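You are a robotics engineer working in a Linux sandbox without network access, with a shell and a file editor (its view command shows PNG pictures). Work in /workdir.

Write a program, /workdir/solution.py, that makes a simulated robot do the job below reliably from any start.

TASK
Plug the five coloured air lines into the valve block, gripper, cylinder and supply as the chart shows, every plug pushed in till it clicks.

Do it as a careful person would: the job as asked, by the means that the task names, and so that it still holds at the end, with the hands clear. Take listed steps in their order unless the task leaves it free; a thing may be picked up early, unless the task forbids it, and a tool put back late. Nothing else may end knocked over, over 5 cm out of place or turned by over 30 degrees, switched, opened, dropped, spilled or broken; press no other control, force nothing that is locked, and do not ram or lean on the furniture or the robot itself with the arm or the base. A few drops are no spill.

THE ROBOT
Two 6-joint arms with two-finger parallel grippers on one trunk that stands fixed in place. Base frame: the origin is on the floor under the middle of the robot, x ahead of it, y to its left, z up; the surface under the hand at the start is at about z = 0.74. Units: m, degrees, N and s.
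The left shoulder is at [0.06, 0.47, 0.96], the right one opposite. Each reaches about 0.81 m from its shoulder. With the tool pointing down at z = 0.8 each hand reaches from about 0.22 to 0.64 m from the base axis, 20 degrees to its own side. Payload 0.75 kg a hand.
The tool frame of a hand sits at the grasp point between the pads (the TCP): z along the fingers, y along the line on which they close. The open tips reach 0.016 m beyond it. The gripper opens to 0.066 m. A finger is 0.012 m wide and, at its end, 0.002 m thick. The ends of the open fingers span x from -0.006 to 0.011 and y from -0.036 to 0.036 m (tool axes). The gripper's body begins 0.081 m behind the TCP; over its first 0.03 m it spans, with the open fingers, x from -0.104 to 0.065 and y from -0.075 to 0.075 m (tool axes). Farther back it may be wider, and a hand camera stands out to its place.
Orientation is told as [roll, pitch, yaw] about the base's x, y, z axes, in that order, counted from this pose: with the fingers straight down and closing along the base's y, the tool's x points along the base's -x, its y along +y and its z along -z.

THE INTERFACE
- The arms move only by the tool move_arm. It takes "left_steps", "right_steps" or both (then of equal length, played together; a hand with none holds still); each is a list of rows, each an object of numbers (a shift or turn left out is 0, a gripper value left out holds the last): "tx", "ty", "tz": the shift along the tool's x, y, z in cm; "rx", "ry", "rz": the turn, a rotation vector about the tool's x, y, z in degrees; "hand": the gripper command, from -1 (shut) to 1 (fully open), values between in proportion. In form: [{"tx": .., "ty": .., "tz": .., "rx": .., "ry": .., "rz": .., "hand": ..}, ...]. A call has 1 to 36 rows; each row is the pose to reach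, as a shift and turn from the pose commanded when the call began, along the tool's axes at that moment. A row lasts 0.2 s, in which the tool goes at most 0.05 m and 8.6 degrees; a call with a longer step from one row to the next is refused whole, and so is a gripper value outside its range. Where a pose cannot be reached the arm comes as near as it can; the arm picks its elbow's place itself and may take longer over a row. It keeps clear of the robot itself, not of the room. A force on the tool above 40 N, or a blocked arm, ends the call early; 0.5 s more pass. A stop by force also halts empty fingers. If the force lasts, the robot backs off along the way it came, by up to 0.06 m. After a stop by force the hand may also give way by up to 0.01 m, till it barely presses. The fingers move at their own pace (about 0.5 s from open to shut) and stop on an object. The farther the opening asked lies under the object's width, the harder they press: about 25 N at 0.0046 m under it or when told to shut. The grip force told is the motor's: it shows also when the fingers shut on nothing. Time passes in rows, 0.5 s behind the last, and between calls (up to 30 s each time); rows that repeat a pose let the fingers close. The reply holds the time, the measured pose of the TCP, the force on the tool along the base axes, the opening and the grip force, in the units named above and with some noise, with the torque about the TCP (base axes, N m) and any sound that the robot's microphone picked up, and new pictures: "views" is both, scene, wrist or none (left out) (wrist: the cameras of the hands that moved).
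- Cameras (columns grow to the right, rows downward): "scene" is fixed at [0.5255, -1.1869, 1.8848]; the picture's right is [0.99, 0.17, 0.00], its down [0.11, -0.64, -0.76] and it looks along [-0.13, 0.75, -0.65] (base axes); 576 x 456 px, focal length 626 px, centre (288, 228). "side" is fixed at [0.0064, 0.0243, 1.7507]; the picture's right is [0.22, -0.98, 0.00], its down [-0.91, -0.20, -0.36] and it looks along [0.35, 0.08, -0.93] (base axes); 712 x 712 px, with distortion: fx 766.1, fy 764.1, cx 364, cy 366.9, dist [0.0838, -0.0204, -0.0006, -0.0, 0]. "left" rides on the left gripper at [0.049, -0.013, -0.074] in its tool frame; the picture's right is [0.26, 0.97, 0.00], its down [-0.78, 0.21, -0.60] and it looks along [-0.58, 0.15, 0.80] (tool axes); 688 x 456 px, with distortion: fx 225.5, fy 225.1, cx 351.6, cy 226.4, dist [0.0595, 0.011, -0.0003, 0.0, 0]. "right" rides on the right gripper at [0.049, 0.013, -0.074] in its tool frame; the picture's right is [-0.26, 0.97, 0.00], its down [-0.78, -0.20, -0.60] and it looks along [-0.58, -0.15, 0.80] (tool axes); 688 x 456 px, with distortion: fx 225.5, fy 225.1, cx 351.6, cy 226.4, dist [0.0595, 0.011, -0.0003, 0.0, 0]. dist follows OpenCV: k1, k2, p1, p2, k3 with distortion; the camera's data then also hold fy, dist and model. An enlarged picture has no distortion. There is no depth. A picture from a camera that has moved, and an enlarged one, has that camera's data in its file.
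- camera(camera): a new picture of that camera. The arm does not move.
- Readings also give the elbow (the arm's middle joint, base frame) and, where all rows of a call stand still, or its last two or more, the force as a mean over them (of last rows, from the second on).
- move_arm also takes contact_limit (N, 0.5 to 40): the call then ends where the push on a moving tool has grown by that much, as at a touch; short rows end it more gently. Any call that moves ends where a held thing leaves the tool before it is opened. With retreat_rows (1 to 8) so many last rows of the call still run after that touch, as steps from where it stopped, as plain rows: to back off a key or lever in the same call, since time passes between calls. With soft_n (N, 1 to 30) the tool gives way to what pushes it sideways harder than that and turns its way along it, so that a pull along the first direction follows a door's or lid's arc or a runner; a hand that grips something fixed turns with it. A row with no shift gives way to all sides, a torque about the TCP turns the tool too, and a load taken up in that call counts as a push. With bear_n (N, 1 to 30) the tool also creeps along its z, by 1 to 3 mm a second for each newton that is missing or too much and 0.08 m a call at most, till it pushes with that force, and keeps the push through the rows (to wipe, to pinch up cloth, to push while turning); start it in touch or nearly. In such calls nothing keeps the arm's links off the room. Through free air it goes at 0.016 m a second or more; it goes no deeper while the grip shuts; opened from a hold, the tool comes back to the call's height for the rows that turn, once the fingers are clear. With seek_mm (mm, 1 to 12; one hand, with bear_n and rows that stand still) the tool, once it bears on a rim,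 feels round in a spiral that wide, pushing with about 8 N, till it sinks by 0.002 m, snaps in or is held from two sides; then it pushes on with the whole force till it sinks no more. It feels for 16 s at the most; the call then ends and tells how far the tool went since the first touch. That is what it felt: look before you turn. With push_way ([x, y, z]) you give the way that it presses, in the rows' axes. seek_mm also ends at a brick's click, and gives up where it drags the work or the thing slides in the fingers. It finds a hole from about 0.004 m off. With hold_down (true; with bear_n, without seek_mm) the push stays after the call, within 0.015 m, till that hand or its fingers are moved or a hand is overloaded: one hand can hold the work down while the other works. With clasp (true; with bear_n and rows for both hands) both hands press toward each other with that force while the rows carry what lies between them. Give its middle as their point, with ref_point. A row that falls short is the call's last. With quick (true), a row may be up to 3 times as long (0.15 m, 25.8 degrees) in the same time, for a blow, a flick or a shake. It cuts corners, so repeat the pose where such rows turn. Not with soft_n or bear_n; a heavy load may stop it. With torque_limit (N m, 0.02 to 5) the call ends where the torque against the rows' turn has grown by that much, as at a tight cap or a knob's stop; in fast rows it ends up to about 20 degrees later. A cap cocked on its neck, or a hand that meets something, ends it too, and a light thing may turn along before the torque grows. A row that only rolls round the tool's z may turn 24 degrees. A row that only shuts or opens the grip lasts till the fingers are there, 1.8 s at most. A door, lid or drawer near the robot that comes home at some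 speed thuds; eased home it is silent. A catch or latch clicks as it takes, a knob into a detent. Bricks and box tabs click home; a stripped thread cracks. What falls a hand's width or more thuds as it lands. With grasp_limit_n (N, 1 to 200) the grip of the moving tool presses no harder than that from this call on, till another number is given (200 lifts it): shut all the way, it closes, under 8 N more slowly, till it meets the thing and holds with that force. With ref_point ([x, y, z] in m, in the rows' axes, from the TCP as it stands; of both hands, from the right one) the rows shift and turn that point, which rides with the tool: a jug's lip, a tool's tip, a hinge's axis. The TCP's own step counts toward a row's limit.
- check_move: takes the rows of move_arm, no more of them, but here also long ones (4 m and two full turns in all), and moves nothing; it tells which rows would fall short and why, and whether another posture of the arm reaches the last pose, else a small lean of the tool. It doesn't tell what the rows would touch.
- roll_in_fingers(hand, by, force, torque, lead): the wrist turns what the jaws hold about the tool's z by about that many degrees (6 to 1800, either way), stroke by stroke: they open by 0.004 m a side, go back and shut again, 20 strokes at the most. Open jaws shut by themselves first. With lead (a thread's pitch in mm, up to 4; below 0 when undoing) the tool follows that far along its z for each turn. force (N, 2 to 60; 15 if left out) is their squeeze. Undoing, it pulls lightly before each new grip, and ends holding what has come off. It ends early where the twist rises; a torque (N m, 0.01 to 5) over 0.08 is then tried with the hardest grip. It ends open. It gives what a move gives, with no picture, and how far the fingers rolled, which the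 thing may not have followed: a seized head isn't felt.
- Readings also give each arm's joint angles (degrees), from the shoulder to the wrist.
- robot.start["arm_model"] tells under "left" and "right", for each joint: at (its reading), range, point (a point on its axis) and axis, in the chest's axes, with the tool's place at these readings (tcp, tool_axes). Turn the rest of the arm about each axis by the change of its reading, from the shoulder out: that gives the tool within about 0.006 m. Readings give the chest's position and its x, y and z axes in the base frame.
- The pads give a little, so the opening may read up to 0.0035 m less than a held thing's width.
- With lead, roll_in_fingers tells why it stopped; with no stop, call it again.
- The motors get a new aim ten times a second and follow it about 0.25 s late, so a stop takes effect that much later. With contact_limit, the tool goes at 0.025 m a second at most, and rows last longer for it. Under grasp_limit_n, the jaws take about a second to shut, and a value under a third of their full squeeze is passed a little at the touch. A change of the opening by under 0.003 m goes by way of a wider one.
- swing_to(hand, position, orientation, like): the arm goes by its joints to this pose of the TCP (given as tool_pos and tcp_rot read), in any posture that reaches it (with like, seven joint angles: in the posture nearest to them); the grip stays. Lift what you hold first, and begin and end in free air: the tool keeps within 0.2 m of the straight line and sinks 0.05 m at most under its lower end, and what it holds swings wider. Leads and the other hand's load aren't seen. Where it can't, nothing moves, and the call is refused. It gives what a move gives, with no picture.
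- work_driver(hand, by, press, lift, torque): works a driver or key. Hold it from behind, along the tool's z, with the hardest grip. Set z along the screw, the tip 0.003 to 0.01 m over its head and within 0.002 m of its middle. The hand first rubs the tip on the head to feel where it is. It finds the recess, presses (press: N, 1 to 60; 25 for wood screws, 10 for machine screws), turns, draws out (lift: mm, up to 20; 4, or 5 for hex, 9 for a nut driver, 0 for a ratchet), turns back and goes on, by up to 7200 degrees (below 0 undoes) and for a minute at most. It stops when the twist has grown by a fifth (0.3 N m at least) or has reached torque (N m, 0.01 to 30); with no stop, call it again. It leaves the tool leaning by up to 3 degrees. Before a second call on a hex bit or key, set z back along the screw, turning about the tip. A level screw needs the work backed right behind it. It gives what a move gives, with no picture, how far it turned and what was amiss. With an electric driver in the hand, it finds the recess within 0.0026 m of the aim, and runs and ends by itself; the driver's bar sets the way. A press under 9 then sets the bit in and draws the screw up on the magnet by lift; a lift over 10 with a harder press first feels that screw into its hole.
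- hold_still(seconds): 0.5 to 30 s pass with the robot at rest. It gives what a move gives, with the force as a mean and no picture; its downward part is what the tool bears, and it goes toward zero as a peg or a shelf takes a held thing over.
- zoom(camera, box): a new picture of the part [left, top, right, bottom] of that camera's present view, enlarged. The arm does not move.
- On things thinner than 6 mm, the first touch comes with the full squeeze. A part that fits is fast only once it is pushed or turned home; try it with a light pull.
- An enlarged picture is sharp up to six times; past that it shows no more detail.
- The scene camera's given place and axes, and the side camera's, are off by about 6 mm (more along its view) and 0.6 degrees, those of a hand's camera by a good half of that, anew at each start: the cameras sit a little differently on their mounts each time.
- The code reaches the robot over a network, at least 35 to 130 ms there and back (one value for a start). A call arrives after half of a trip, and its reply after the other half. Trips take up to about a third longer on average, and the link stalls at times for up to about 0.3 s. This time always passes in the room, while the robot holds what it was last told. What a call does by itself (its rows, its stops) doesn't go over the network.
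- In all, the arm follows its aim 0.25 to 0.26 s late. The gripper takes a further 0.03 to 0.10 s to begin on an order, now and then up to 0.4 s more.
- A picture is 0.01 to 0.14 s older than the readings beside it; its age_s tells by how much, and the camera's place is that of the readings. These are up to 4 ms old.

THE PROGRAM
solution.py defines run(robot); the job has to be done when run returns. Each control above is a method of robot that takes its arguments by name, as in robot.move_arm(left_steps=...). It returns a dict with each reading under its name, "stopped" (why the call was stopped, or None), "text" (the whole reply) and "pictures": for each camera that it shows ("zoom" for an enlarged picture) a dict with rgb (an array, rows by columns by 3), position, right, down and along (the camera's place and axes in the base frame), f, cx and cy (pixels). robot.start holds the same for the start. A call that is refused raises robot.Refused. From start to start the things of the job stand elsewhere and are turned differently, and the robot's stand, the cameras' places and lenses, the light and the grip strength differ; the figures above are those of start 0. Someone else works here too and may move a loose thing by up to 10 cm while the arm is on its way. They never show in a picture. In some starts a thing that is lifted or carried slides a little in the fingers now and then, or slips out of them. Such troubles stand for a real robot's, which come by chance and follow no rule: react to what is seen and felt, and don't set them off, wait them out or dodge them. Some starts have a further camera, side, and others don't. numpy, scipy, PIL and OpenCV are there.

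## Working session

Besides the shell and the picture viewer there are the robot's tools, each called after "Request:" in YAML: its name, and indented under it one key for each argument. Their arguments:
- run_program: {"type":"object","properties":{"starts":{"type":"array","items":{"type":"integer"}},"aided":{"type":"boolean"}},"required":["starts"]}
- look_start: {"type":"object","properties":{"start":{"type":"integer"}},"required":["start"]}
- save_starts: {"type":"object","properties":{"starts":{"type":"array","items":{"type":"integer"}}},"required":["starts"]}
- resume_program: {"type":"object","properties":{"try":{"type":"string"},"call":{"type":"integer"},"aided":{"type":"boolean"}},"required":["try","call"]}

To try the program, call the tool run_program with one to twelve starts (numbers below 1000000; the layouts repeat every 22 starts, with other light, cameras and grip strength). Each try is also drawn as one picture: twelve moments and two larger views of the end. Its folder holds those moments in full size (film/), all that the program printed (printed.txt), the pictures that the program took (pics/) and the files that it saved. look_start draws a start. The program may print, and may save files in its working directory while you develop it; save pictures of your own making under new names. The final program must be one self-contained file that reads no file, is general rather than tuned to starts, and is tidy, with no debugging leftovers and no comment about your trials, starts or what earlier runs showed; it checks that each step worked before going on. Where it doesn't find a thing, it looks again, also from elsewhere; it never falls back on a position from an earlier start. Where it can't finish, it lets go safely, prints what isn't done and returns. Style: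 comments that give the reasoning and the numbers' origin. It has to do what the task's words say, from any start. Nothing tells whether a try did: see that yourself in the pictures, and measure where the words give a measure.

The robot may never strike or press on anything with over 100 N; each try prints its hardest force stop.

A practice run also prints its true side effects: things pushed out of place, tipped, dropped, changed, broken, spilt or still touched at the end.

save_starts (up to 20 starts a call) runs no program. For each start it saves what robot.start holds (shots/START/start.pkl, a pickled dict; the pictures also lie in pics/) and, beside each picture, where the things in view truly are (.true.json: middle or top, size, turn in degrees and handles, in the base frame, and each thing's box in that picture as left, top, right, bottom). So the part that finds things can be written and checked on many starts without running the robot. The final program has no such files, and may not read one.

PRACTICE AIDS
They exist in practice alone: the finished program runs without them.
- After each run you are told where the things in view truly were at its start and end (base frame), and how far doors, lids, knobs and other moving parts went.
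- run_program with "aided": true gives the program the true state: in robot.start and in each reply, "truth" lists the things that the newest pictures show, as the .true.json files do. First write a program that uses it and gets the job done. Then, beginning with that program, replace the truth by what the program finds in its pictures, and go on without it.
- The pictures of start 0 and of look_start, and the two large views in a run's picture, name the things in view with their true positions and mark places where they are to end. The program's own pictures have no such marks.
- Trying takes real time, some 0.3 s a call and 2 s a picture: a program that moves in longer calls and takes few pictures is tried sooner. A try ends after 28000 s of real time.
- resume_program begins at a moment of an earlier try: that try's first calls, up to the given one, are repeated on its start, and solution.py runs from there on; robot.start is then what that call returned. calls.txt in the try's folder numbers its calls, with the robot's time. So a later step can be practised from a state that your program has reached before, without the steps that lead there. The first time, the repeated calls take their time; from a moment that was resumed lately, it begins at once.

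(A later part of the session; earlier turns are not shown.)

```bash
cd /workdir && cat src/60_plan.py
```

```text
# ---- Choosing a move -------------------------------------------------------------------------------

HOVER = 0.045       # how far over a grasp the hand takes a last look
LET_GO = 0.024      # the opening that frees a plug
STAND_OFF = np.array([-0.075, 0, 0.028])    # from the mouth to where a plug is carried, over the other hoses
NOTHING = np.zeros((0, 4))    # as clutter
RISKY = 25          # the cost of a move that may pull out a plug; an easy one costs 1 to 5


class Grasp:
    """A way to take a lying plug, by a point so far along its axis, or else a hose. The plain one
    is at the middle of the plug's body, with 4 mm to spare on each side."""

    def __init__(self, arm, state, tilt, lean=0.0, width=0.022, along=-0.003, hose=False):
        self.arm, self.state, self.hose = arm, state, hose
        self.tilt, self.lean, self.width, self.along = tilt, lean, width, along

    def depth(self):
        """How far the tips go past the axis: till the shut fingers' lowest corner meets the table.
        For a hose they bear on it."""
        floor, half = (-0.001, 0.003) if self.hose else (0, 0.008)
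        up = np.abs(attitude(0, self.tilt, self.lean)[2])
        return min((self.state[2] - TABLE - floor - 0.0013 - up[:2] @ [0.0078, half]) / up[2], 0.006)

    def pose(self, state=None):
        state = self.state if state is None else state
        R = attitude(state[3], self.tilt, self.lean)
        return state[:3] + self.along * plug_axes(state)[:, 0] + self.depth() * R[:, 2] - R @ TIP, R

    def hold(self):
        p, R = self.pose()
        return Hold(self.arm, np.array([*(self.state[:3] - p) @ R @ DOWN, 0, self.tilt, 0]))

    def reachable(self, state=None):
        p, R = self.pose(state)
        return self.arm.reaches(p, R) and self.arm.reaches(p - HOVER * R[:, 2], R)

    def winds(self, state):
        """Whether the wrist's stops make the hand turn to this state the long way round,
        which would wind the hose about the fingers."""
        path = np.linspace(self.arm.joints_for(*self.pose()), self.arm.joints_for(*self.pose(state)), 6)
        headings = np.unwrap([math.atan2(*self.arm.chain.forward(joints)[1][1::-1, 1]) for joints in path])
        return abs(headings[-1] - headings[0]) > math.radians(200)

    def clearance(self, room, state=None):
        p, R = self.pose(state)
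        return min(room.clearance(self.arm, p - back * R[:, 2], R, self.width) for back in (0, 0.02, HOVER))

    def gap(self, balls):
        """How far these balls are from the wedge that the open fingers take up and close over."""
        p, R = self.pose()
        x, y, z = ((balls[:, :3] - p) @ R - TIP).T
        up = np.maximum(-z, 0)
        outside = np.maximum(np.maximum(x - 0.17 * up, -x - 0.37 * up) - 0.005, np.abs(y) - self.width / 2 - 0.0012 - 0.5 * up)
        return (np.maximum(outside, z) - balls[:, 3]).min(initial=1)

    def strain(self):
        """The cost of an awkward posture."""
        return ramp(self.arm.chain.stretch(*self.pose()), 0.93, 0.985) + (self.lean / 0.35) ** 2


class Hold:
    """How a plug sits in a hand: its state in the axes that the hand has at attitude(0)."""

    def __init__(self, arm, state):
        self.arm, self.state, self.view = arm, state, None

    def pose(self, middle, yaw, lean):
        """The tool's pose that holds the plug level there."""
        axes = rz(yaw) @ rx(lean) @ plug_axes(self.state * [1, 1, 1, 1, 1, 0]).T
        return middle - axes @ self.state[:3], axes @ DOWN

    def parts(self, tool, state, parts=(BODY, SLEEVE)):
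        return [tool[0] + part @ (tool[1] @ DOWN).T for part in plug_parts(state, parts)]


def lean_at_port(room, hold, port):
    """The cost and the lean with which a hand can best push a held plug into a port, or None.
    It must also have room there to let go and to draw back."""
    arm, row, options = hold.arm, room.row, []
    for lean in np.radians(sorted(range(-40, 41, 4), key=abs)):
        if options and abs(lean) > min(options)[0]:
            break
        p, R = hold.pose(row.seat(port)[:3], row.yaw, lean)
        if arm.reaches(p, R) and arm.reaches(p + STAND_OFF, R) and arm.reaches(p - HOVER * R[:, 2], R):
            clearance = min(room.clearance(arm, p - back * R[:, 2], R, width)
                            for back, width in ((0, 0.013), (0, LET_GO), (0.02, LET_GO)))
            if clearance > 0.002:    # twice the hand's error
                strain = ramp(arm.chain.stretch(p, R), 0.93, 0.985)
                options.append((abs(lean) + strain + ramp(clearance, 0.006, 0.002), lean))
    return min(options, default=None)


def dragged(plug, start, goals, length):
    """The tracks of a plug whose hose is dragged, by a point so far behind it, straight to each
    goal. Drawn, it trails. Pushed, the hose bows by 20 mm and then shoves it like a rod."""
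    tracks, shortest = [np.tile(plug, (len(goals), 1))], np.linalg.norm(plug - start) - 0.02
    for hands in np.linspace(start, goals, 30)[1:]:
        leash = tracks[-1] - hands
        tracks.append(hands + unit(leash) * np.linalg.norm(leash, axis=1, keepdims=True).clip(shortest, length))
    return np.array(tracks)


class Planner:
    """Chooses the next move for a scene: an end, a grasp, and a port or a place to lay it.

    Choices are weighed by costs on one scale: about 1 for an awkward posture, 3 to 8 for what will
    take a further move to put right, and RISKY or more for what may pull a plug or drop a line."""

    def __init__(self, scene, arms, failures, moves, nudge):
        self.scene, self.room, self.arms = scene, scene.room, arms
        self.nudge = nudge                             # how far the fingers may push other hoses aside
        self.failures, self.moves = failures, moves    # (colour, place) of failed grasps; moves made per colour
        self.loose = sorted((end for ends in scene.ends.values() for end in ends if not end.port),
                            key=lambda end: (not end.overhangs, self.back(end.place)))
        self.fast = [colour for colour, ports in LINES.items() if self.room.seated.issuperset(ports)]    # finished lines
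        self.unfinished = [colour for colour in LINES if colour not in self.fast]
        self.port_costs = {}

    def choose(self):
        """First, ends are fetched into the open that could only get worse off: one that hangs over
        the edge would run off the table, and one that is too near the units to be taken would be
        walled in by the plugs in their ports. Then the lines are taken in turn. A plug that would wall
        in another, or carry a loose line up to the units, is put off while anything else can be done."""
        urgent = [end for end in self.loose if end.overhangs or self.cramped(end) and not self.direct(end, NOTHING)]
        move = self.first_shift(urgent)
        if move:
            return move
        lines, put_off = [], None
        for colour in dict.fromkeys(end.colour for end in self.loose):
            ways = [(self.direct(end, self.scene.clutter(LINES, end)), end) for end in self.loose if end.colour == colour]
            lines.append(sorted(ways, key=lambda pair: self.rank(*pair)))
        for ways in sorted(lines, key=self.line_cost):
            way, end = ways[0]
            if way:
                plugging = end, way[1], self.port_for(end)
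                due = self.due_before(end, plugging[2])
                harmless = due in ([], [end]) and not self.pinned(end, self.unfinished)
                move = self.first_shift(due) or harmless and plugging
                put_off = put_off or plugging
            else:
                move = self.first_shift([end for _, end in ways], math.inf)
            if move:
                return move
        if put_off:
            return self.first_shift(filter(self.cramped, self.loose), limit=math.inf) or put_off
        return self.first_shift(self.loose, math.inf, math.inf)

    def line_cost(self, ways):
        """Which line goes first, by its loose ends and their direct ways to a port: the lowest.

        Each new loop covers more of the table, so a line is finished before the next is begun, and
        those nearest the units go first. A plug left under a loop of the row's other half must be
        drawn out again; with the three lines of the left half first, that leaves only two such."""
        ends = [end for _, end in ways]
        colour = ends[0].colour
        inland = min(self.scene.inland[self.scene.cell(end.tail)] for end in ends)
        return (sum(self.trouble(*pair) for pair in ways)
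                - 35 * (len(ends) == 1) + 30 * min(self.back(end.tail) for end in ends) + 18 * (colour in RIGHT_LINES)
                + 4 * sum(self.cramped(end, LINES[colour]) for end in self.loose if end not in ends)
                + 4 * sum(colour == failed for failed, _ in self.failures) ** 2
                - 30 * ramp(inland, 0.025, 0.015))    # about to fall

    def due_before(self, end, port):
        """The ends to shift before a plug goes into a port: itself, if it lies under a finished
        loop, and those that it would leave cramped."""
        return [other for other in self.loose if (self.pinned(end, self.fast) if other is end else
                                                  self.cramped(other, PORTS if other is end.other else [port]))]

    def rank(self, way, end):
        """Which end of a line goes first: the lower. One that must be drawn out from under a loop
        goes last, as the other end is then held and can't be shoved off the table."""
        if not way:
            return math.inf
        return way[0] + 10 * self.slack(end) - 3 * self.cramped(end) + 20 * bool(self.pinned(end, self.fast))

    def trouble(self, way, end):
        """How much a plug speaks against taking its line now. It should wait for loose lines that
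        are in its way. Under a finished loop or out of reach, waiting does it no good."""
        if self.pinned(end, self.unfinished) or not way and self.direct(end, self.scene.clutter(self.fast)):
            return 8
        return 0 if self.pinned(end, self.fast) else way[0] if way else 2

    def first_shift(self, ends, patience=6, limit=RISKY):
        """A move that shifts one of these ends, unless its line has had so many moves already.
        If none comes into the open at one go, one that can't be taken where it is may come partly."""
        ends = [end for end in ends if self.moves[end.colour] < patience]
        for partly, end in itertools.product((False, True), ends):
            shift = not (partly and limit < math.inf and self.direct(end, NOTHING)) and self.shift(end, limit, partly)
            if shift:
                return end, *shift
        return None

    def back(self, points):
        """How far these points are before the mouths."""
        return (self.room.row.origin[:2] - points[..., :2]) @ self.room.row.axes[:2, 0]

    def cramped(self, end, ports=PORTS):
        """Whether a plug in one of these ports, which stands out 36 mm, would leave the fingers no
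        room round a loose one. That is of no account if it must be drawn out by its hose anyway."""
        near = any(abs(self.room.row.mouth(port)[1] - end.place[1]) < 0.055 for port in ports)
        return near and self.back(end.place) < 0.075 and not self.pinned(end, self.fast)

    def pinned(self, end, colours):
        """How far behind a plug's middle the last of these lines lies over it that must not be hooked, or 0.
        Within 60 mm it would ride up on the fingers. A finished loop of the row's other half
        would be drawn across, and taut, if the plug were carried over it."""
        if end.state is None:
            return 0
        behind = np.arange(0.001, 0.3, 0.002)
        track = np.column_stack([np.interp(behind, np.append(0, 0.024 + 0.005 * np.arange(len(end.hose))), axis)
                                 for axis in np.vstack([end.state[:3], end.hose]).T])
        aside = np.abs(track[:, 1] - self.room.row.mouth(self.port_for(end))[1])
        across = [colour for colour in self.fast if (colour in RIGHT_LINES) != (end.colour in RIGHT_LINES)]
        hooked = [self.scene.lies_over(colour, end.colour, track)
                  & ((behind < 0.06) | (aside < aside[0]) & (colour in across)) for colour in colours if colour != end.colour]
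        return max((behind[where].max(initial=0) for where in hooked), default=0)

    def port_for(self, end):
        """The free port of its line; of two, the left plug gets the left one, so the hose makes no loop."""
        free = [port for port in LINES[end.colour] if port != end.other.port]
        return free[0] if end.tail[1] > end.other.tail[1] else free[-1]

    def slack(self, end):
        """How much nearer to the other end a plug gets in its port. Drawn, that end just trails,
        but a hose that is pushed shoves it anywhere, so the plug that makes less slack goes first."""
        span = lambda point: np.linalg.norm(point[:2] - end.other.tail)
        return max(span(end.tail) - span(self.room.row.mouth(self.port_for(end))), 0)

    def port_cost(self, grasp, port):
        """What it costs to take a plug so held into a port, even if its hose pitches it by 5 degrees
        in the fingers; infinite if that can't be done."""
        key = grasp.arm, grasp.tilt, grasp.along, port
        if key not in self.port_costs:
            holds = [Grasp(grasp.arm, grasp.state, tilt, along=grasp.along).hold() for tilt in grasp.tilt + np.radians([-5, 5])]
            self.port_costs[key] = np.mean([(lean_at_port(self.room, hold, port) or [math.inf])[0] for hold in holds])
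        return self.port_costs[key]

    def failed_at(self, colour, point):
        return sum(colour == failed and np.linalg.norm(place[:2] - point[:2]) < 0.015 for failed, place in self.failures)

    def plug_grasps(self, end, clutter):
        """The ways to get the fingers round a lying plug and nothing else, each with its cost.
        At a tilt of 20 degrees the hand clears the units, and the port shows between the fingers."""
        if end.state is None or self.failed_at(end.colour, end.state) >= 2:
            return
        clutter = clutter[np.linalg.norm(clutter[:, :2] - end.state[:2], axis=1) < 0.07]
        tilts, leans = np.radians([20, 12, 28, 36]), np.radians([0, 10, -10, 20, -20, 28, -28])
        for arm, tilt, lean in itertools.product(self.arms, tilts, leans):
            plain = Grasp(arm, end.state, tilt, lean)
            if plain.reachable():
                cost = plain.strain() + ((tilt - 0.35) / 0.28) ** 2
                for width, along in itertools.product((0.022, 0.018), (-0.003, -0.007, 0.001)):
                    grasp = Grasp(arm, end.state, tilt, lean, width, along)
                    gap = grasp.gap(clutter) + self.nudge
                    if gap > -0.001 and grasp.depth() > (0.0015 if along < -0.005 else -0.0015):
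                        yield cost + 0.8 * (width < 0.02) + 120 * abs(along + 0.003) + 4 * ramp(gap, 0.004, -0.001), grasp

    def hose_grasps(self, end, k):
        """Likewise for the k-th point of an end's hose."""
        point, toward = end.hose[k], end.hose[k - 2] - end.hose[k + 2]
        if point[2] > HOSE_Z + 0.001 or self.failed_at(end.colour, point):
            return
        clutter = self.scene.clutter(LINES)
        own = np.linalg.norm(clutter[:, None, :3] - end.hose[max(k - 6, 0):k + 7], axis=2).min(1) < 1e-6
        clutter = clutter[~own & (np.linalg.norm(clutter[:, :2] - point[:2], axis=1) < 0.07)]
        yaws = math.atan2(toward[1], toward[0]) + np.array([0, math.pi])
        for arm, yaw, tilt, lean in itertools.product(self.arms, yaws, np.radians([5, 20]), np.radians([0, 12, -12, 22, -22])):
            grasp = Grasp(arm, np.array([*point, yaw, 0, 0]), tilt, lean, width=0.014, along=0.0, hose=True)
            gap = grasp.gap(clutter) + self.nudge
            if gap > 0.001 and grasp.reachable():
                yield grasp.strain() + 2 * tilt + 3 * ramp(gap, 0.007, 0.001), grasp

    def cheapest(self, options):
        """Of (cost, grasp) pairs the cheapest that keeps clear of the units, or None."""
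        best = None
        for cost, grasp in sorted(options, key=lambda option: option[0]):
            if cost >= (best[0] if best else math.inf):
                break
            clearance = grasp.clearance(self.room)
            cost += 3 * ramp(clearance, 0.008, 0.002)
            if clearance > 0.002 and not (best and cost >= best[0]):
                best = cost, grasp
        return best

    def direct(self, end, clutter):
        """The cost and the grasp that best take a plug from where it lies into its port, or None."""
        port = self.port_for(end)
        return self.cheapest((cost + self.port_cost(grasp, port), grasp) for cost, grasp in self.plug_grasps(end, clutter)
                             if not grasp.winds(self.room.row.seat(port)))

    def handy(self, state, port):
        """Whether a plug that lay free there could be taken to the port with ease."""
        grasps = [Grasp(arm, state, tilt) for arm in self.arms for tilt in np.radians([20, 28, 36])]
        return any(self.port_cost(grasp, port) < math.inf and grasp.reachable()
                   and grasp.arm.chain.stretch(*grasp.pose()) < 0.95 and not grasp.winds(self.room.row.seat(port))
                   for grasp in grasps)

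    def shift(self, end, limit, partly):
        """How to bring a plug that is hemmed in, hidden or out of reach into the open: a grasp on
        it or, if need be, on its hose, and the state in which that is to be laid down."""
        handles, clutter, pinned = [], self.scene.clutter(LINES, end), self.pinned(end, self.fast)
        for arm in [] if partly else self.arms:
            best = self.cheapest(option for option in self.plug_grasps(end, clutter) if option[1].arm is arm)
            handles += [(*best, 0.0)] if best else []
        for k in range(4, len(end.hose) - 4, 3):
            options = list(self.hose_grasps(end, k))
            for arm in self.arms:
                best = self.cheapest(option for option in options if option[1].arm is arm)
                handles += [(best[0] + (2 + 0.1 * k) * (not partly), best[1], 0.024 + 0.005 * k)] if best else []
        # From under a finished loop a plug is drawn out backward; a loose line would just ride along.
        beyond, best = [handle for handle in handles if handle[2] > pinned], None
        if pinned and (beyond or self.direct(end, clutter)):
            handles = beyond
        for cost, grasp, length in sorted(handles, key=lambda handle: handle[0]):
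            goal = cost < limit and self.goal_for(end, grasp, length, limit - cost, partly)
            if goal:
                limit, best = cost + goal[0], (grasp, goal[1])
        return best

    def margin(self, points):
        """How far these points are from the table's edge and from the small parts."""
        leftmost = self.room.row.origin[1] + SMALL_PARTS - 0.01
        return np.minimum(self.scene.inland[self.scene.cell(points)], leftmost - points[..., 1])

    def upset(self, end, hands, plugs):
        """The cost of what a drag does to the other lines, for these tracks of the hand and the plug.
        A loose line rides along on the hose or is ploughed up by the plug. If the hand crosses
        one that is raised or held fast, it may hook that and pull a plug out."""
        costs = np.zeros(hands.shape[1])
        for colour, ends in self.scene.ends.items():
            if ends and colour != end.colour:
                balls = self.scene.clutter([colour])
                (apart, nearest), (plug_apart, _) = map(cKDTree(balls[:, :2]).query, (hands[2:], plugs[8:]))
                over, fast = self.scene.lies_over(colour, end.colour, end.hose).any(), colour in self.fast
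                raised = balls[nearest, 2] > HOSE_Z + 0.008
                costs += ((apart < 0.008) * np.where(fast | raised, RISKY, 5 if over else 1)).max(0)
                if not fast:
                    costs += 3 * (plug_apart < 0.008).any(0) + 20 * over * np.linalg.norm(hands[-1] - hands[0], axis=1)
        return costs

    def goal_for(self, end, grasp, length, limit=math.inf, partly=False):
        """The cost and the state to which best to move a grasp that is so far behind the plug's middle.
        The plug is to end up near by, but 40 mm from other lines and 90 mm from the units and edges.
        Partly, its hose is only drawn away from it, so that the next grasp can be nearer."""
        scene, start = self.scene, grasp.state[:2]
        goals = itertools.product(np.arange(-0.27, -0.07, 0.015), np.arange(-0.62, 0.09, 0.015), [0])    # before the row
        goals = self.room.row.world(np.array(list(goals)))[:, :2]
        middle, tether = end.place, HOSE - length - end.missing
        if end.overhangs:    # as if the table went on
            middle, length = middle + (end.missing + 0.024) * unit(middle - end.hose[10, :2]), length + end.missing
        others = cKDTree(np.vstack([scene.clutter(set(LINES) - {end.colour})[:, :2], end.other.tail]))
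        direction = lambda way: np.arctan2(way[..., 1], way[..., 0])
        if grasp.hose:
            tracks, pinned = dragged(middle, start, goals, length), self.pinned(end, self.fast)
            plugs = tracks[-1]
            yaws = direction(plugs - goals)
            turns = wrap(yaws - direction(middle - start))
            costs = np.abs(turns) + self.upset(end, np.linspace(start, goals, 30), tracks)
            if pinned:
                costs += 100 * np.maximum(pinned + 0.04 - np.linalg.norm(plugs - middle, axis=1), 0)
        else:
            # Laid down pointing away from its other end, it won't be swung about by its hose.
            turns = np.repeat(np.radians([0, 40, -40, 80, -80]), len(goals))
            plugs = goals = np.tile(goals, (5, 1))
            yaws = grasp.state[3] + turns
            costs = np.abs(wrap(yaws - direction(goals - end.other.tail)))
        if not end.other.port:
            # That end must not be shoved off the table or up to the units. A hose that is pushed
            # may swivel, but a short piece of it is stiff and may just as well keep its heading.
            before, swivelled = end.other.place, dragged(end.other.place, start, goals, tether + 0.048)[-1]
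            after = np.array([swivelled, swivelled + ramp(tether, 0.4, 0.25) * (before + goals - start - swivelled)])
            costs += 12 * np.linalg.norm(swivelled - before, axis=1)
            costs += 100 * ramp(self.margin(after).min(0) - min(self.margin(before), 0.045), 0, -0.03)
            costs += 15 * ramp(self.back(swivelled) - min(self.back(before), 0.06), 0, -0.04)
        space, back = others.query(plugs)[0], self.back(plugs)
        inland = np.minimum(self.margin(goals), math.inf if partly else self.margin(plugs))
        costs += 5 * ramp(back, 0.1, 0.025) + 2 * ramp(inland, 0.09, 0.025) + 8 * np.linalg.norm(goals - start, axis=1)
        if partly:
            drawn = np.linalg.norm(goals - middle, axis=1)
            costs += 60 * np.maximum(length + 0.06 - drawn, 0)
            fine = drawn > np.linalg.norm(start - middle) + 0.025
        else:
            costs += 8 * ramp(space, 0.04, 0.012)
            fine = (space > 0.012) & (np.linalg.norm(plugs - middle, axis=1) > 0.025)
            fine &= back > min(self.back(middle) + 0.015, 0.08)
        fine &= (others.query(goals)[0] > 0.012) & (inland > 0.025) & (costs < limit)
        if end.other.port:    # the hose must stay slack, or else run through the fingers, which it does for some 30 mm
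            fine &= np.linalg.norm(goals - end.other.tail, axis=1) < tether + (0.05 if partly else -0.03)
        for k in np.flatnonzero(fine)[np.argsort(costs[fine])]:
            goal = np.array([*goals[k], grasp.state[2], grasp.state[3] + turns[k], 0, 0])
            lying = np.array([*plugs[k], LYING_Z, yaws[k], 0, 0])
            if (grasp.reachable(goal) and (partly or self.handy(lying, self.port_for(end)))
                    and not grasp.winds(goal) and grasp.clearance(self.room, goal) > 0.005):
                return costs[k], goal
        return None
```

```bash
cd /workdir && cat src/70_work.py src/80_run.py
```

```text
# ---- Taking, laying down and plugging in -----------------------------------------------------------

CARRY = np.array([0, 0, 0.06])    # over the hoses that stand out of the ports


def look_at_plug(arm, colour, state):
    """From just above, where the plug lies that is expected about here."""
    sight = sight_of(arm.look(HOVER_BOX), colour)
    rough, likeness = plug_near(*sight[:2], state, 0.014, state[3] + np.radians([-20, -10, 0, 10, 20]))
    # The likeness is vague along the plug, so the outline is fitted from several places there.
    starts = [rough + [*along * plug_axes(rough)[:, 0], 0, 0, 0] for along in (0, -0.004, 0.004)]
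    exact, share = max((fit_outline([sight], plug_parts, start, np.array([0.002, 0.002, 0.001, 0.1, 0.05, 0.1]),
                                    (0.003, 0.002, 0.0015, 0.001, 0.001)) for start in starts), key=lambda fit: fit[1])
    if likeness < (0.5 if share > 0.4 else 0.8):    # without a fitting outline it must be very like a plug
        raise Failed(f"the {colour} plug is not where it was seen")
    return exact if share > 0.4 else rough


def look_at_hose(arm, colour, state):
    """Likewise for a piece of hose: the 20 mm strip that has its colour, with none beside it."""
    view = arm.look(HOVER_BOX)
    image = coloured(view, colour)
    strip = np.array([[[x, y, 0] for x in np.linspace(-0.01, 0.01, 9)] for y in (-0.0012, 0.0012, -0.0042, 0.0042)])
    states = [np.array([*state[:3] + side * plug_axes(state)[:, 1], state[3] + twist, 0, 0])
              for side in np.arange(-0.008, 0.0081, 0.0005) for twist in np.radians([-18, -12, -6, 0, 6, 12, 18])]
    pixels = view.project(np.array([near[:3] + strip @ plug_axes(near).T for near in states]))
    likeness = sample(image * view.seen, pixels).mean(2) @ [0.5, 0.5, -0.3, -0.3]
    if likeness.max() < 0.5:
        raise Failed(f"the {colour} hose is not where it was seen")
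    return np.mean([near for near, like in zip(states, likeness) if like > likeness.max() - 0.03], 0)


def look_at_hold(hold, colour):
    """Measure how the plug sits in the fingers: by its flats or by its edges. The pads keep it
    centred and straight, so it can only slide and pitch; if it plainly has, the fit is begun anew."""
    view = hold.view = hold.arm.look(GRIP_BOX)
    sights = [sight_of(view, colour)]
    doubt, reaches = np.array([0.0015, 0.0004, 0.0015, 0.015, 0.07, 0.1]), (0.004, 0.003, 0.002, 0.001, 0.001, 0.001)
    fit = lambda start: fit_outline(sights, lambda state: hold.parts(view.tool, state), start, doubt, reaches)
    best = lambda changes: max((fit(hold.state + change) for change in changes), key=lambda result: result[1])
    state, share = best([0, 0, 0, 0, 0, roll] for roll in (0, math.pi / 8))
    if share < 0.6:
        slips = itertools.product((0, 0.005, -0.005), (0, 0.003, -0.003), (0, 0.3, -0.3))
        other = fit(best([x, 0, z, 0, pitch, 0] for x, z, pitch in slips)[0])
        if other[1] > share + 0.1:
            state, share = other
    if share < 0.4:
        raise Failed(f"the {colour} plug does not show in the fingers as it should")
    hold.state = state


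def look_at_port(room, hold, colour, port):
    """With the plug held before it, where the mouth is; None if it doesn't show."""
    look_at_hold(hold, colour)
    view, mouth = hold.view, room.row.mouth(port)
    seen = view.seen * uncovered(view, hold.parts(view.tool, hold.state, (BODY, *STEEL)))
    pixel, fit = port_near(view, brass(view.rgb), mouth, 0.007, seen)
    if fit < 0.6:
        return None
    # The picture tells a ray. Along it, the port's height is known better than its distance.
    ray, trust = view.rays(pixel), np.array([1 / 0.002, 0, 1 / 0.001]) ** 2
    return view.place + ray * (ray * trust @ (mouth - view.place)) / (ray * trust @ ray)


def viewpoints(room, hold, port, lean):
    """Places for the plug's middle from which the port shows between the fingers, the best first."""
    row, view = room.row, hold.view
    rim = row.mouth(port) + np.column_stack([np.zeros(24), np.vstack([circle(BORE, 12), circle(0.007, 12)])])
    seen = view.seen * uncovered(view, hold.parts(view.tool, hold.state, (BODY, *STEEL)))
    places = []
    for back, side in itertools.product((0.012, 0.016, 0.021), np.arange(-0.008, 0.0081, 0.002)):
        middle = row.mouth(port) + row.axes @ rx(lean) @ [-NOSE - back, side, 0]
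        p, R = hold.pose(middle, row.yaw, lean)
        shown = sample(seen, view.project(view.tool[0] + (rim - p) @ R @ view.tool[1].T)).mean()
        places.append((shown - 5 * back - 10 * abs(side), middle))
    return [middle for _, middle in sorted(places, key=lambda place: -place[0])]


def take(room, colour, grasp):
    """Look once more from just above, go down and close the fingers."""
    arm = grasp.arm
    p, R = grasp.pose()
    room.make_way(arm)
    arm.grip(LET_GO)
    room.travel(arm, p - HOVER * R[:, 2], R)
    grasp.state = (look_at_hose if grasp.hose else look_at_plug)(arm, colour, grasp.state)
    p, R = grasp.pose()
    arm.settle(p - 0.016 * R[:, 2], R, [0.002, 0.002, 0.004], width=grasp.width)
    arm.settle(p, R, [0.002, 0.002, 0.0012], step=0.008)
    if grasp.hose:    # a light push on the table lets the hand sink as a leaning finger closes and so rises
        arm.slide(arm.pose()[0] - [0, 0, 0.003], R)
        if arm.force[2] > 16:    # near its shoulder the arm is stiff, and the fingers would jam on the table
            arm.relax()
    stopped = arm.grip(0)
    # The pads give up to 2 mm on the 14 mm plug and up to 3.5 mm on the 5 mm hose.
    if stopped or abs(arm.width - (0.0033 if grasp.hose else 0.0133)) > 0.0022:
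        arm.grip(grasp.width)
        raise Failed(f"the fingers did not close on the {colour} {'hose' if grasp.hose else 'plug'} alone")
    if grasp.hose:
        arm.grip(0, 3)    # held this lightly, a hose that snags slips out before it pulls a plug (10 N)


def lay_down(room, grasp, state, height=0.03):
    """Carry what is held to where it is to lie, and let go 2 mm over the table."""
    arm = grasp.arm
    p, R = grasp.pose(state)
    room.travel(arm, p + [0, 0, height], R)
    arm.slide(p + [0, 0, 0.002], R, step=0.012, may_stop=True)
    arm.grip(grasp.width)


def push_home(arm, p, R, way):
    """From just before the pose with the nipple at the mouth, push in with a rising force till
    it clicks. The latch takes some 12 N, and the joints' friction up to as much again; the robot
    stops at 40 N. Friction lets the joints follow unevenly, so the aim is moved against any drift."""
    depth = lambda: (arm.pose()[0] - p) @ way
    drift = lambda: arm.pose()[0] - p - depth() * way
    clicked = lambda: "snap" in arm.heard
    aim, arm.heard = p.copy(), ""
    for approaches_left in (2, 1, 0):
        arm.follow([arm.joints_for(aim + ahead * way, R) for ahead in (-0.001, 0.002)])
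        if np.linalg.norm(drift()) < 0.0014 or depth() > 0.0012 or not approaches_left:
            break
        aim -= 0.4 * drift()
        arm.slide(aim - 0.005 * way, R)
    lead = arm.aim - arm.joints_for(aim + 0.002 * way, R)
    for ahead, force in ((5, 6), (8, 12), (9, 16), (10, 20), (11, 24), (11, 27), (11, 29)):    # mm and N
        aim = p + np.clip(aim - p - 0.6 * drift(), -0.0025, 0.0025)    # a drift that lasts is the bore's own place
        joints = arm.joints_for(aim + ahead / 1000 * way, R)
        stopped = arm.command([joints + lead + arm.give(joints, force * way)])
        if clicked() or stopped or force > 10 and depth() < 0.002:    # the last: on the rim
            break
    arm.relax()
    return clicked()


def plug_in(room, colour, grasp, port):
    """Lift a plug that has been taken, carry it to its port and push it in till it clicks."""
    arm, row, hold = grasp.arm, room.row, grasp.hold()
    way = row.axes[:, 0]
    p, R = arm.pose()
    hold.state[[0, 2]] = ((grasp.state[:3] - p) @ R @ DOWN)[[0, 2]]
    arm.slide(p - CARRY[2] * R[:, 2], R, step=0.015)
    look_at_hold(hold, colour)

    def best_lean():
        best = lean_at_port(room, hold, port)
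        if best is None:
            raise Failed(f"the {colour} plug sits in the fingers so that it can't reach {port}")
        return best[1]

    room.travel(arm, *hold.pose(row.mouth(port) + STAND_OFF, row.yaw, best_lean()))
    # The port's distance from the camera is the least certain, so that is what further attempts
    # vary. To take it as too near does less harm: the plug then comes high, and sags as it goes in.
    for attempt, nearer in enumerate((0.0012, 0.0032, -0.0008, 0.005)):
        lean, before = best_lean(), hold.state
        arm.slide(*hold.pose(viewpoints(room, hold, port, lean)[2 * attempt], row.yaw, lean))
        mouth = look_at_port(room, hold, colour, port)
        if mouth is None or abs(hold.state[4] - before[4]) > 0.1:
            continue
        p, R = hold.pose(mouth + nearer * unit(hold.view.place - mouth) - NOSE * way, row.yaw, lean)
        arm.settle(p - 0.004 * way, R, [0.002, 0.0012, 0.0015])
        if push_home(arm, p, R, way):
            room.seated.add(port)
            arm.grip(LET_GO)
            return
        arm.slide(p - 0.014 * way, R, step=0.008)
    raise Failed(f"the {colour} plug did not click into {port}")


def look_at_seat(room, arm, colour, port):
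    """From just above, a seated plug's state and how far it stands out; None if it doesn't show.
    The port is measured in the same picture, so the camera's own error cancels."""
    row, view = room.row, arm.look(HOVER_BOX)
    way, mouth, sights = row.axes[:, 0], row.mouth(port), [sight_of(view, colour)]
    starts = [[*mouth + (SEATED - out) * way, row.yaw, 0, roll] for out in (0, 0.004, 0.008) for roll in (0, math.pi / 8)]
    state, share = max((fit_outline(sights, plug_parts, start, np.array([0.003, 0.002, 0.0001, 0.08, 0.03, 0.1]),
                                    (0.003, 0.002, 0.0015, 0.001, 0.001)) for start in starts), key=lambda fit: fit[1])
    if share < 0.3:
        return None
    seen = view.seen * uncovered(view, plug_parts(state, (BODY, STEEL[0])))
    pixel, fit = port_near(view, brass(view.rgb), mouth, 0.004, seen)
    return state, ((view.on_level(pixel, PORT_Z) if fit > 0.6 else mouth) - state[:3]) @ way + SEATED


def seat_grasp(room, arms, port):
    """The best way to take a plug that is in its port."""
    state, options, room = room.row.seat(port), [], copy.copy(room)
    room.seated = room.seated - {port}    # that plug itself is no obstacle
    for arm, tilt in itertools.product(arms, np.radians([20, 28, 36])):
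        best = lean_at_port(room, Grasp(arm, state, tilt).hold(), port)
        if best:
            options.append((best[0] + tilt + 0.2 * (arm is not room.working), Grasp(arm, state, tilt, best[1], LET_GO)))
    if not options:
        raise Failed(f"no hand reaches {port}")
    return min(options, key=lambda option: option[0])[1]


def check_seat(room, arms, port):
    """Look closely at a plug that has clicked, and press it home again if a hose has tugged it back."""
    colour = next(colour for colour in LINES if port in LINES[colour])
    grasp, way = seat_grasp(room, arms, port), room.row.axes[:, 0]
    arm = grasp.arm
    for presses_left in (2, 1, 0):
        p, R = grasp.pose()
        for aside in (0, 0.015, -0.015):    # a hose may arch over it
            room.travel(arm, p + R @ [0, aside, -HOVER - abs(aside)], R, LET_GO)
            seen = look_at_seat(room, arm, colour, port)
            if seen:
                break
        if seen is None or seen[1] < 0.0013 or not presses_left:    # its play in the bore may look like that much
            break
        p, R = grasp.pose(seen[0])
        arm.settle(p - 0.016 * R[:, 2], R, [0.002, 0.002, 0.004])
        arm.settle(p, R, [0.002, 0.0012, 0.002], step=0.008)
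        arm.grip(0)
        lead, joints = arm.aim - arm.joints, arm.joints_for(arm.pose()[0] + seen[1] * way, R)
        for force in (12, 18, 22):
            if arm.command([joints + lead + arm.give(joints, force * way)]):
                break
        arm.relax()
        arm.grip(LET_GO)
        arm.back_off(HOVER)
    if seen is None or seen[1] > 0.003:    # the latch lets go at 3 mm
        room.seated.remove(port)
# ---- The whole job ---------------------------------------------------------------------------------

def make_move(planner, end, grasp, goal):
    """Take a plug or hose to its goal. If that fails, it is laid down for a new grasp."""
    room, arm = planner.room, grasp.arm
    take(room, end.colour, grasp)
    try:
        if isinstance(goal, str):
            plug_in(room, end.colour, grasp, goal)
        else:
            height = 0.02 if grasp.hose else 0.045    # a hose is kept low, so that its plug trails
            arm.back_off(height)
            lay_down(room, grasp, goal, height)
    except Failed:
        if arm.width > 0.01:
            p, R = arm.pose()
            arm.slide(p + [-0.02, 0, 0], R, may_stop=True)
            arm.slide(p + [-0.04, 0, 0.03], R, may_stop=True)
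            spot = planner.goal_for(end, grasp, 0)
            lay_down(room, grasp, spot[1] if spot else grasp.state, 0.045)
        raise


def withdraw(arm):
    """Let go of whatever is in the fingers, and draw them up till they are well over all hoses."""
    if arm.width < 0.015:
        arm.relax()
        arm.grip(0.02)
    p, R = arm.pose()
    if p[2] < TABLE + 0.09:
        arm.back_off((TABLE + 0.1 - p[2]) / -R[2, 2], may_stop=True)


def all_home(room, arms):
    """Check each plug, and listen that no latch lets go while a hand is among the hoses."""
    for arm in arms:
        arm.heard = ""
    for port in PORTS:
        check_seat(room, arms, port)
    return len(room.seated) == len(PORTS) and not any("pop" in arm.heard for arm in arms)


def connect(arms, room):
    """Look at the table, make one move and look again, till all ten plugs are in and home."""
    failures, moves, blanks = [], collections.Counter(), 0
    for _ in range(50):    # ten moves plug in; the rest leave ample room for shifts and slips
        try:
            # Where the pictures leave nothing to do, look again from a little to each side, and dare more.
            scene = Scene(survey(arms, room, (0, 0.07, -0.07, 0.03)[blanks]), room)
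            room.seated = {end.port for ends in scene.ends.values() for end in ends if end.port}
            if len(room.seated) == len(PORTS):
                if all_home(room, arms):
                    return
                continue
            planner = Planner(scene, arms, failures, moves, 0.003 * blanks)
            move = planner.choose()
            blanks = 0 if move else blanks + 1
            if blanks == 4:
                print("Giving up, as no way is left to take the remaining plugs.")
                return
            if move:
                moves[move[0].colour] += 1
                failures.append((move[0].colour, move[1].state))    # it counts as failed till it has worked
                make_move(planner, *move)
                failures.pop()
        except Failed as why:
            print(f"Trying again, as {why}.")
        withdraw(room.working)
    print("Giving up, as the moves lead nowhere.")


def run(robot):
    arms, room = [Arm(robot, side) for side in ("left", "right")], Room()
    try:
        try:
            calibrate(arms, room)
        except Failed as why:
            print(f"Trying again, as {why}.")
            calibrate(arms, room)
        connect(arms, room)
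        room.make_way(None)
    except (Failed, robot.Refused) as why:
        print(f"Giving up, as {why}.")
        if room.working:
            withdraw(room.working)
    missing = [f"{colour} in {port}" for colour, ports in LINES.items() for port in ports if port not in room.seated]
    print("Not done: " + ", ".join(missing) + "." if missing else "All ten plugs have clicked in.")
```

```bash
cd /workdir && cat src/20_view.py src/40_plugs.py && cat dev/t_cmp.py && ls dev
```

```text
# ---- Pictures --------------------------------------------------------------------------------------

class View:
    """An enlarged picture (a plain pinhole), white-balanced, with the camera's place and axes."""

    def __init__(self, picture, place=None, axes=None):
        rgb = picture["rgb"].astype(np.float32)
        top, low = rgb.max(2), rgb.min(2)
        grey = (top > 70) & (top < 250) & (low > 0.72 * top)    # table, steel and paper
        if grey.sum() > 500:
            cast = np.median(rgb[grey] / rgb[grey].mean(1, keepdims=True), 0)
            rgb = np.where(top[..., None] < 250, rgb / cast, np.minimum(rgb / np.minimum(cast, 1), 255))
        self.rgb = rgb.astype(np.float32)
        self.f, self.centre = picture["f"], np.array([picture["cx"], picture["cy"]])
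        self.place, self.axes = (place, axes) if place is not None else camera_pose(picture)

    def project(self, points):
        local = (points - self.place) @ self.axes
        return self.centre + self.f * local[..., :2] / np.maximum(local[..., 2:], 1e-3)

    def rays(self, pixels):
        flat = (np.asarray(pixels, float) - self.centre) / self.f
        return unit(np.concatenate([flat, np.ones_like(flat[..., :1])], -1) @ self.axes.T)

    def on_level(self, pixels, z):
        rays = self.rays(pixels)
        return self.place + rays * (z - self.place[2]) / np.minimum(rays[..., 2:], -1e-3)

    def holds(self, pixels, margin=0):
        size = np.array(self.rgb.shape[1::-1]) - 1
        return ((pixels >= margin) & (pixels <= size - margin)).all(-1)


def camera_pose(picture):
    u, _, vt = np.linalg.svd(np.column_stack([picture[k] for k in ("right", "down", "along")]))
    return np.array(picture["position"], float), u @ vt


def sample(image, pixels):
    """The picture's values at pixels of any shape; 0 outside it."""
    flat = np.asarray(pixels, np.float32).reshape(-1, 2)
    count = len(flat)
    flat = np.pad(flat, ((0, -count % 1024), (0, 0))).reshape(-1, 1024, 2)
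    values = cv2.remap(image, flat, None, cv2.INTER_LINEAR).reshape(-1, *image.shape[2:])
    return values[:count].reshape(*np.shape(pixels)[:-1], *image.shape[2:])


def ramp(x, zero, one):
    """From 0 to 1 between these two values of x, and level beyond them."""
    return np.clip((x - zero) / (one - zero), 0, 1)


def hue_near(rgb, hue, width):
    """1 where the hue is within width of the given one, fading out over half as much again."""
    off = np.abs((cv2.cvtColor(rgb, cv2.COLOR_RGB2HSV)[..., 0] - hue + 180) % 360 - 180)
    return ramp(off, 1.5 * width, width)


def saturation(rgb):
    top = rgb.max(-1)
    return (top - rgb.min(-1)) / (top + 20)    # the 20 keeps the grain of dark parts colourless


def brass(rgb):
    """1 on the ports' brass, whose hue lies between the orange buttons' and the yellow line's."""
    return (hue_near(rgb, 42, 12) * ramp(saturation(rgb), 0.1, 0.7)).astype(np.float32)


def fit_outline(sights, parts, start, doubt, reaches):
    """Fit convex solids to their outlines in pictures.

    sights: (view, image that is 1 on the solids, image that is 0 where they may be hidden);
    parts(x): each solid's corners; start and doubt: x as expected, and how far off it may be;
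    reaches: how far from the outline an edge is sought, round by round (m).
    Gives x and the share of the visible outline that lies on an edge."""
    x, share = np.array(start, float), 0.0
    for reach in reaches:
        solids = parts(x)
        nudged = [parts(x + 0.01 * step) for step in np.diag(doubt)]
        slopes, misses, weights, shown = [], [], [], []
        for view, image, seen in sights:
            for k, corners in enumerate(solids):
                pixels = view.project(corners)
                moves = np.stack([view.project(other[k]) - pixels for other in nudged], -1) / 0.01
                pixel = ((corners.mean(0) - view.place) @ view.axes[:, 2]) / view.f    # its size, m
                a = cv2.convexHull(pixels.astype(np.float32), returnPoints=False)[:, 0]
                b = np.roll(a, -1)
                ends = np.concatenate([[0], np.cumsum(np.linalg.norm(pixels[b] - pixels[a], axis=1))])
                walk = np.linspace(0, ends[-1], int(np.clip(ends[-1] * pixel / 0.0008, 8, 400)), endpoint=False)
                side = np.searchsorted(ends, walk, "right") - 1
                a, b, t = a[side], b[side], ((walk - ends[side]) / np.diff(ends)[side])[:, None]
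                points = (1 - t) * pixels[a] + t * pixels[b]
                outward = unit(pixels[b] - pixels[a]) @ [[0, -1], [1, 0]]
                span = np.arange(-int(reach / pixel) - 4, int(reach / pixel) + 5)
                probes = points[:, None] + outward[:, None] * span[:, None]
                clear = view.holds(probes, 1) * (1 if seen is None else sample(seen, probes))
                clear = ndimage.minimum_filter1d(clear, 5) > 0.5
                fall = -5 * ndimage.gaussian_filter1d(sample(image, probes), 1.5, order=1) * clear
                peak = np.clip((fall * np.exp(-0.7 * (span * pixel / reach) ** 2)).argmax(1), 1, len(span) - 2)
                before, top, after = (fall[np.arange(len(peak)), peak + i] for i in (-1, 0, 1))
                between = np.clip(0.5 * (after - before) / np.maximum(2 * top - before - after, 1e-6), -1, 1)
                slopes.append(np.einsum("ni,nij->nj", outward, (1 - t[..., None]) * moves[a] + t[..., None] * moves[b]) * pixel)
                misses.append((span[peak] + between) * pixel)
                weights.append(ramp(top, 0.15, 0.5))
                shown.append(clear[:, len(span) // 2] * (k == 0))
        slopes, misses, weights, shown = map(np.concatenate, (slopes, misses, weights, shown))
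        # Stray edges lose their say as the fit moves off them. Points along an edge err together,
        # so each counts only to 1 mm, though an edge is sharp to a fifth of that.
        step = np.zeros(len(x))
        for scale in (1.0, 0.6, 0.4, 0.25, 0.25):
            left = misses - slopes @ step
            trust = weights / (1 + (left / max(scale * reach, 0.0002)) ** 2) ** 2 / 0.001 ** 2
            step = np.linalg.solve((slopes.T * trust) @ slopes + np.eye(len(x)),
                                   (slopes.T * trust) @ misses - (x - start) / doubt)
        x += step * doubt
        share = (shown * weights * ramp(np.abs(misses - slopes @ step), 0.001, 0.0004)).sum() / max(shown.sum(), 20)
    return x, share
# ---- Finding plugs ---------------------------------------------------------------------------------

HUES = {"red": (0, 10), "yellow": (52, 6), "green": (130, 25), "blue": (215, 15)}    # degrees: middle, half width
NOSE = 0.0225       # from a plug's middle to the end of its nipple


def coloured(view, colour):
    """An image that is 1 where the picture has this line's colour."""
    if colour == "black":    # colourless, and under half as bright as the table
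        light = view.rgb.max(2) / np.percentile(view.rgb.max(2), 90)
        return (ramp(light, 0.62, 0.3) * ramp(saturation(view.rgb), 0.3, 0.15)).astype(np.float32)
    full = 0.45 if colour == "green" else 0.6    # the green is duller than the others
    return (hue_near(view.rgb, *HUES[colour]) * ramp(saturation(view.rgb), 0.1, full)).astype(np.float32)


def sight_of(view, colour):
    """A view as fit_outline takes it: the fingers and hoses of other colours may hide the plug."""
    others = np.max([coloured(view, other) for other in HUES if other != colour], 0) > 0.4
    return view, coloured(view, colour), view.seen * ~ndimage.maximum_filter(others, 7)


def turned(profile, sides):
    """Corners of a solid round the x axis, from (x, distance of its flats from the axis) pairs."""
    angle = 2 * math.pi * (np.arange(sides) + 0.5) / sides
    ring = np.column_stack([0 * angle, np.sin(angle), np.cos(angle)]) / math.cos(math.pi / sides)
    return np.vstack([ring * radius + [x, 0, 0] for x, radius in profile])


def plug_axes(state):
    """A plug's state is its middle, then yaw, pitch (nose down) and roll."""
    return rz(state[3]) @ ry(state[4]) @ rx(state[5])


# A plug about its middle, as fitted to its outline: the eight-sided body and the sleeve of the hose,
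# which have the line's colour, and the steel collar and nipple.
BODY = turned([(-0.0139, 0.0062), (-0.0132, 0.0069), (0.0078, 0.0069), (0.0085, 0.0062)], 8)
SLEEVE = turned([(-0.0225, 0.0025), (-0.0139, 0.0038)], 12)
STEEL = turned([(0.0085, 0.0055), (0.0135, 0.0055)], 12), turned([(0.0135, 0.0028), (0.021, 0.0026), (NOSE, 0.001)], 12)


def plug_parts(state, parts=(BODY, SLEEVE)):
    return [state[:3] + part @ plug_axes(state).T for part in parts]


def plug_likeness(view, image, states):
    """How much the picture looks like a lying plug at each (x, y, yaw): about 1 for a plain one.

    Its body and sleeve must have the colour, some curve behind them too, and what is beside and
    before the body must not. Hidden spots tell nothing either way. The spots are given in mm."""
    def spots(points):
        points = np.array(points, float) / 1000
        flat = (points[..., 0] + 1j * points[..., 1]).ravel() * np.exp(1j * states[:, 2:]) + states[:, :1] + 1j * states[:, 1:2]
        pixels = view.project(np.stack([flat.real, flat.imag, 0 * flat.real + LYING_Z + points[..., 2].ravel()], -1))
        seen = sample(view.seen, pixels)
        return (sample(image, pixels) * seen + 0.35 * (1 - seen)).reshape(len(states), *points.shape[:-1])

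    body = spots([(x, y, 0) for x in (-12, -7, -2, 2, 6) for y in (-5, 0, 5)]).mean(1)
    sleeve = spots([(x, 0, 0) for x in (-18, -21, -24)]).mean(1)
    hose = spots([[(-24 - d, bend * d * d, -0.12 * d) for d in range(4, 37, 4)]
                  for bend in np.linspace(-0.02, 0.02, 15)]).mean(2).max(1)
    beside = spots([(x, y, 0) for x in (-22, -12, -3, 6) for y in (-10.5, 10.5)]).mean(1)
    before = spots([(x, y, 0) for x in (15, 19) for y in (-3, 0, 3)]).mean(1)
    return (body + 0.3 * sleeve + 0.3 * hose - 0.7 * beside - 0.5 * before) / 1.6


def plug_near(view, image, middle, reach, yaws):
    """The lying plug that is most plainly within reach of a point: its state and likeness."""
    shifts = np.linspace(-reach, reach, 1 + 2 * round(reach / 0.002))
    states = np.array(list(itertools.product(middle[0] + shifts, middle[1] + shifts, yaws)))
    likeness = plug_likeness(view, image, states)
    x, y, yaw = states[likeness.argmax()]
    states = np.array(list(itertools.product(x + np.linspace(-0.002, 0.002, 5), y + np.linspace(-0.002, 0.002, 5),
                                             yaw + np.radians([-10, -5, 0, 5, 10]))))
    likeness = plug_likeness(view, image, states)
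    x, y, yaw = states[likeness > likeness.max() - 0.015].mean(0)
    return np.array([x, y, LYING_Z, yaw, 0, 0]), likeness.max()
"""t_cmp.py old_plan.py glob.. : where the planner's choice differs from an older one's (same Scene)"""
from lib import *
import multiprocessing,time
cv2.setNumThreads(1)
OLD=dict(globals()); exec(open(sys.argv[1]).read(),OLD)
def show(pl,m):
    if not m: return 'NO MOVE'
    e,g,goal=m; row=pl.room.row; loc=lambda p:np.round(row.local(np.array([*p[:2],0]))[:2]*1e3).astype(int)
    return f"{e.colour[:3]}{loc(e.place)} {'hose'+str(loc(g.state)) if g.hose else 'plug'} {g.arm.side[0]} -> {goal if isinstance(goal,str) else loc(goal)}"
def one(d):
    run=os.path.basename(d); out=[]
    for n in [int(l[1:].split()[0]) for l in open(d+'/log.txt') if ' scene [' in l]:
        arms,room,views=state_of(run,n); sc=Scene(views,room); room.seated={e.port for E in sc.ends.values() for e in E if e.port}
        if len(room.seated)==10: continue
        t=time.process_time(); pl=Planner(sc,arms,[],collections.Counter(),0); m=pl.choose(); t=time.process_time()-t
        po=OLD['Planner'](sc,arms,[],collections.Counter(),0); mo=po.choose()
        tag=f'{run[:3]}_{run[9:]}:{n}'
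        if show(pl,m)!=show(po,mo): print('DIFF',tag,show(po,mo),' => ',show(pl,m),f'{t:.0f}s',flush=True); save(f's{run[9:]}_{n}',scene_pic(sc,2,m))
        if m and isinstance(m[2],str):
            r={c[:3]:round(1e3*pl.pinned(m[0],[c])) for c in LINES if pl.pinned(m[0],[c])}
            if r: print('RIDE',tag,show(pl,m),r,[c[:3] for c in pl.fast],flush=True)
if __name__=='__main__':
    ds=sorted(d for g in sys.argv[2:] for d in glob.glob('/workdir/runs/'+g) if os.path.exists(d+'/looks.pkl'))
    with multiprocessing.Pool(2) as P: P.map(one,ds,1)
    print('done')
__pycache__
ba0.py
ba1.py
base.py
brief.sh
build.py
c1.py
c2.py
ed.py
edge.py
fr.py
fr2.py
h1.py
h2.py
hooks.py
k1.py
kin.py
lay2.py
layouts.py
lib.py
lk.py
lk2.py
logger.py
m2.py
m3.py
mk_ports.py
mo.py
mont.py
p1.py
p2.py
p3.py
p4.py
p5.py
pl.py
pushes.py
pushes2.py
s1.py
s2.py
s3.py
seg.sh
sm.sh
st.py
t1.py
t2.py
t3.py
t4.py
t5.py
t6.py
t7.py
t_click.py
t_cmd.py
t_cmp.py
t_edge.py
t_edge2.py
t_ends.py
t_ends2.py
t_first.py
t_foot.py
t_hg.py
t_hold.py
t_hooks.py
t_hover.py
t_j.py
t_pics.py
t_range.py
t_reg.py
t_rise.py
t_sc.py
t_scene.py
t_shove.py
t_unj.py
t_why.py
t_wind.py
u1.py
viz.py
x_cal.py
x_go.py
x_hang.py
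x_p.py
x_pull.py
x_res.py
x_seat.py
x_settle.py
x_tug.py
```

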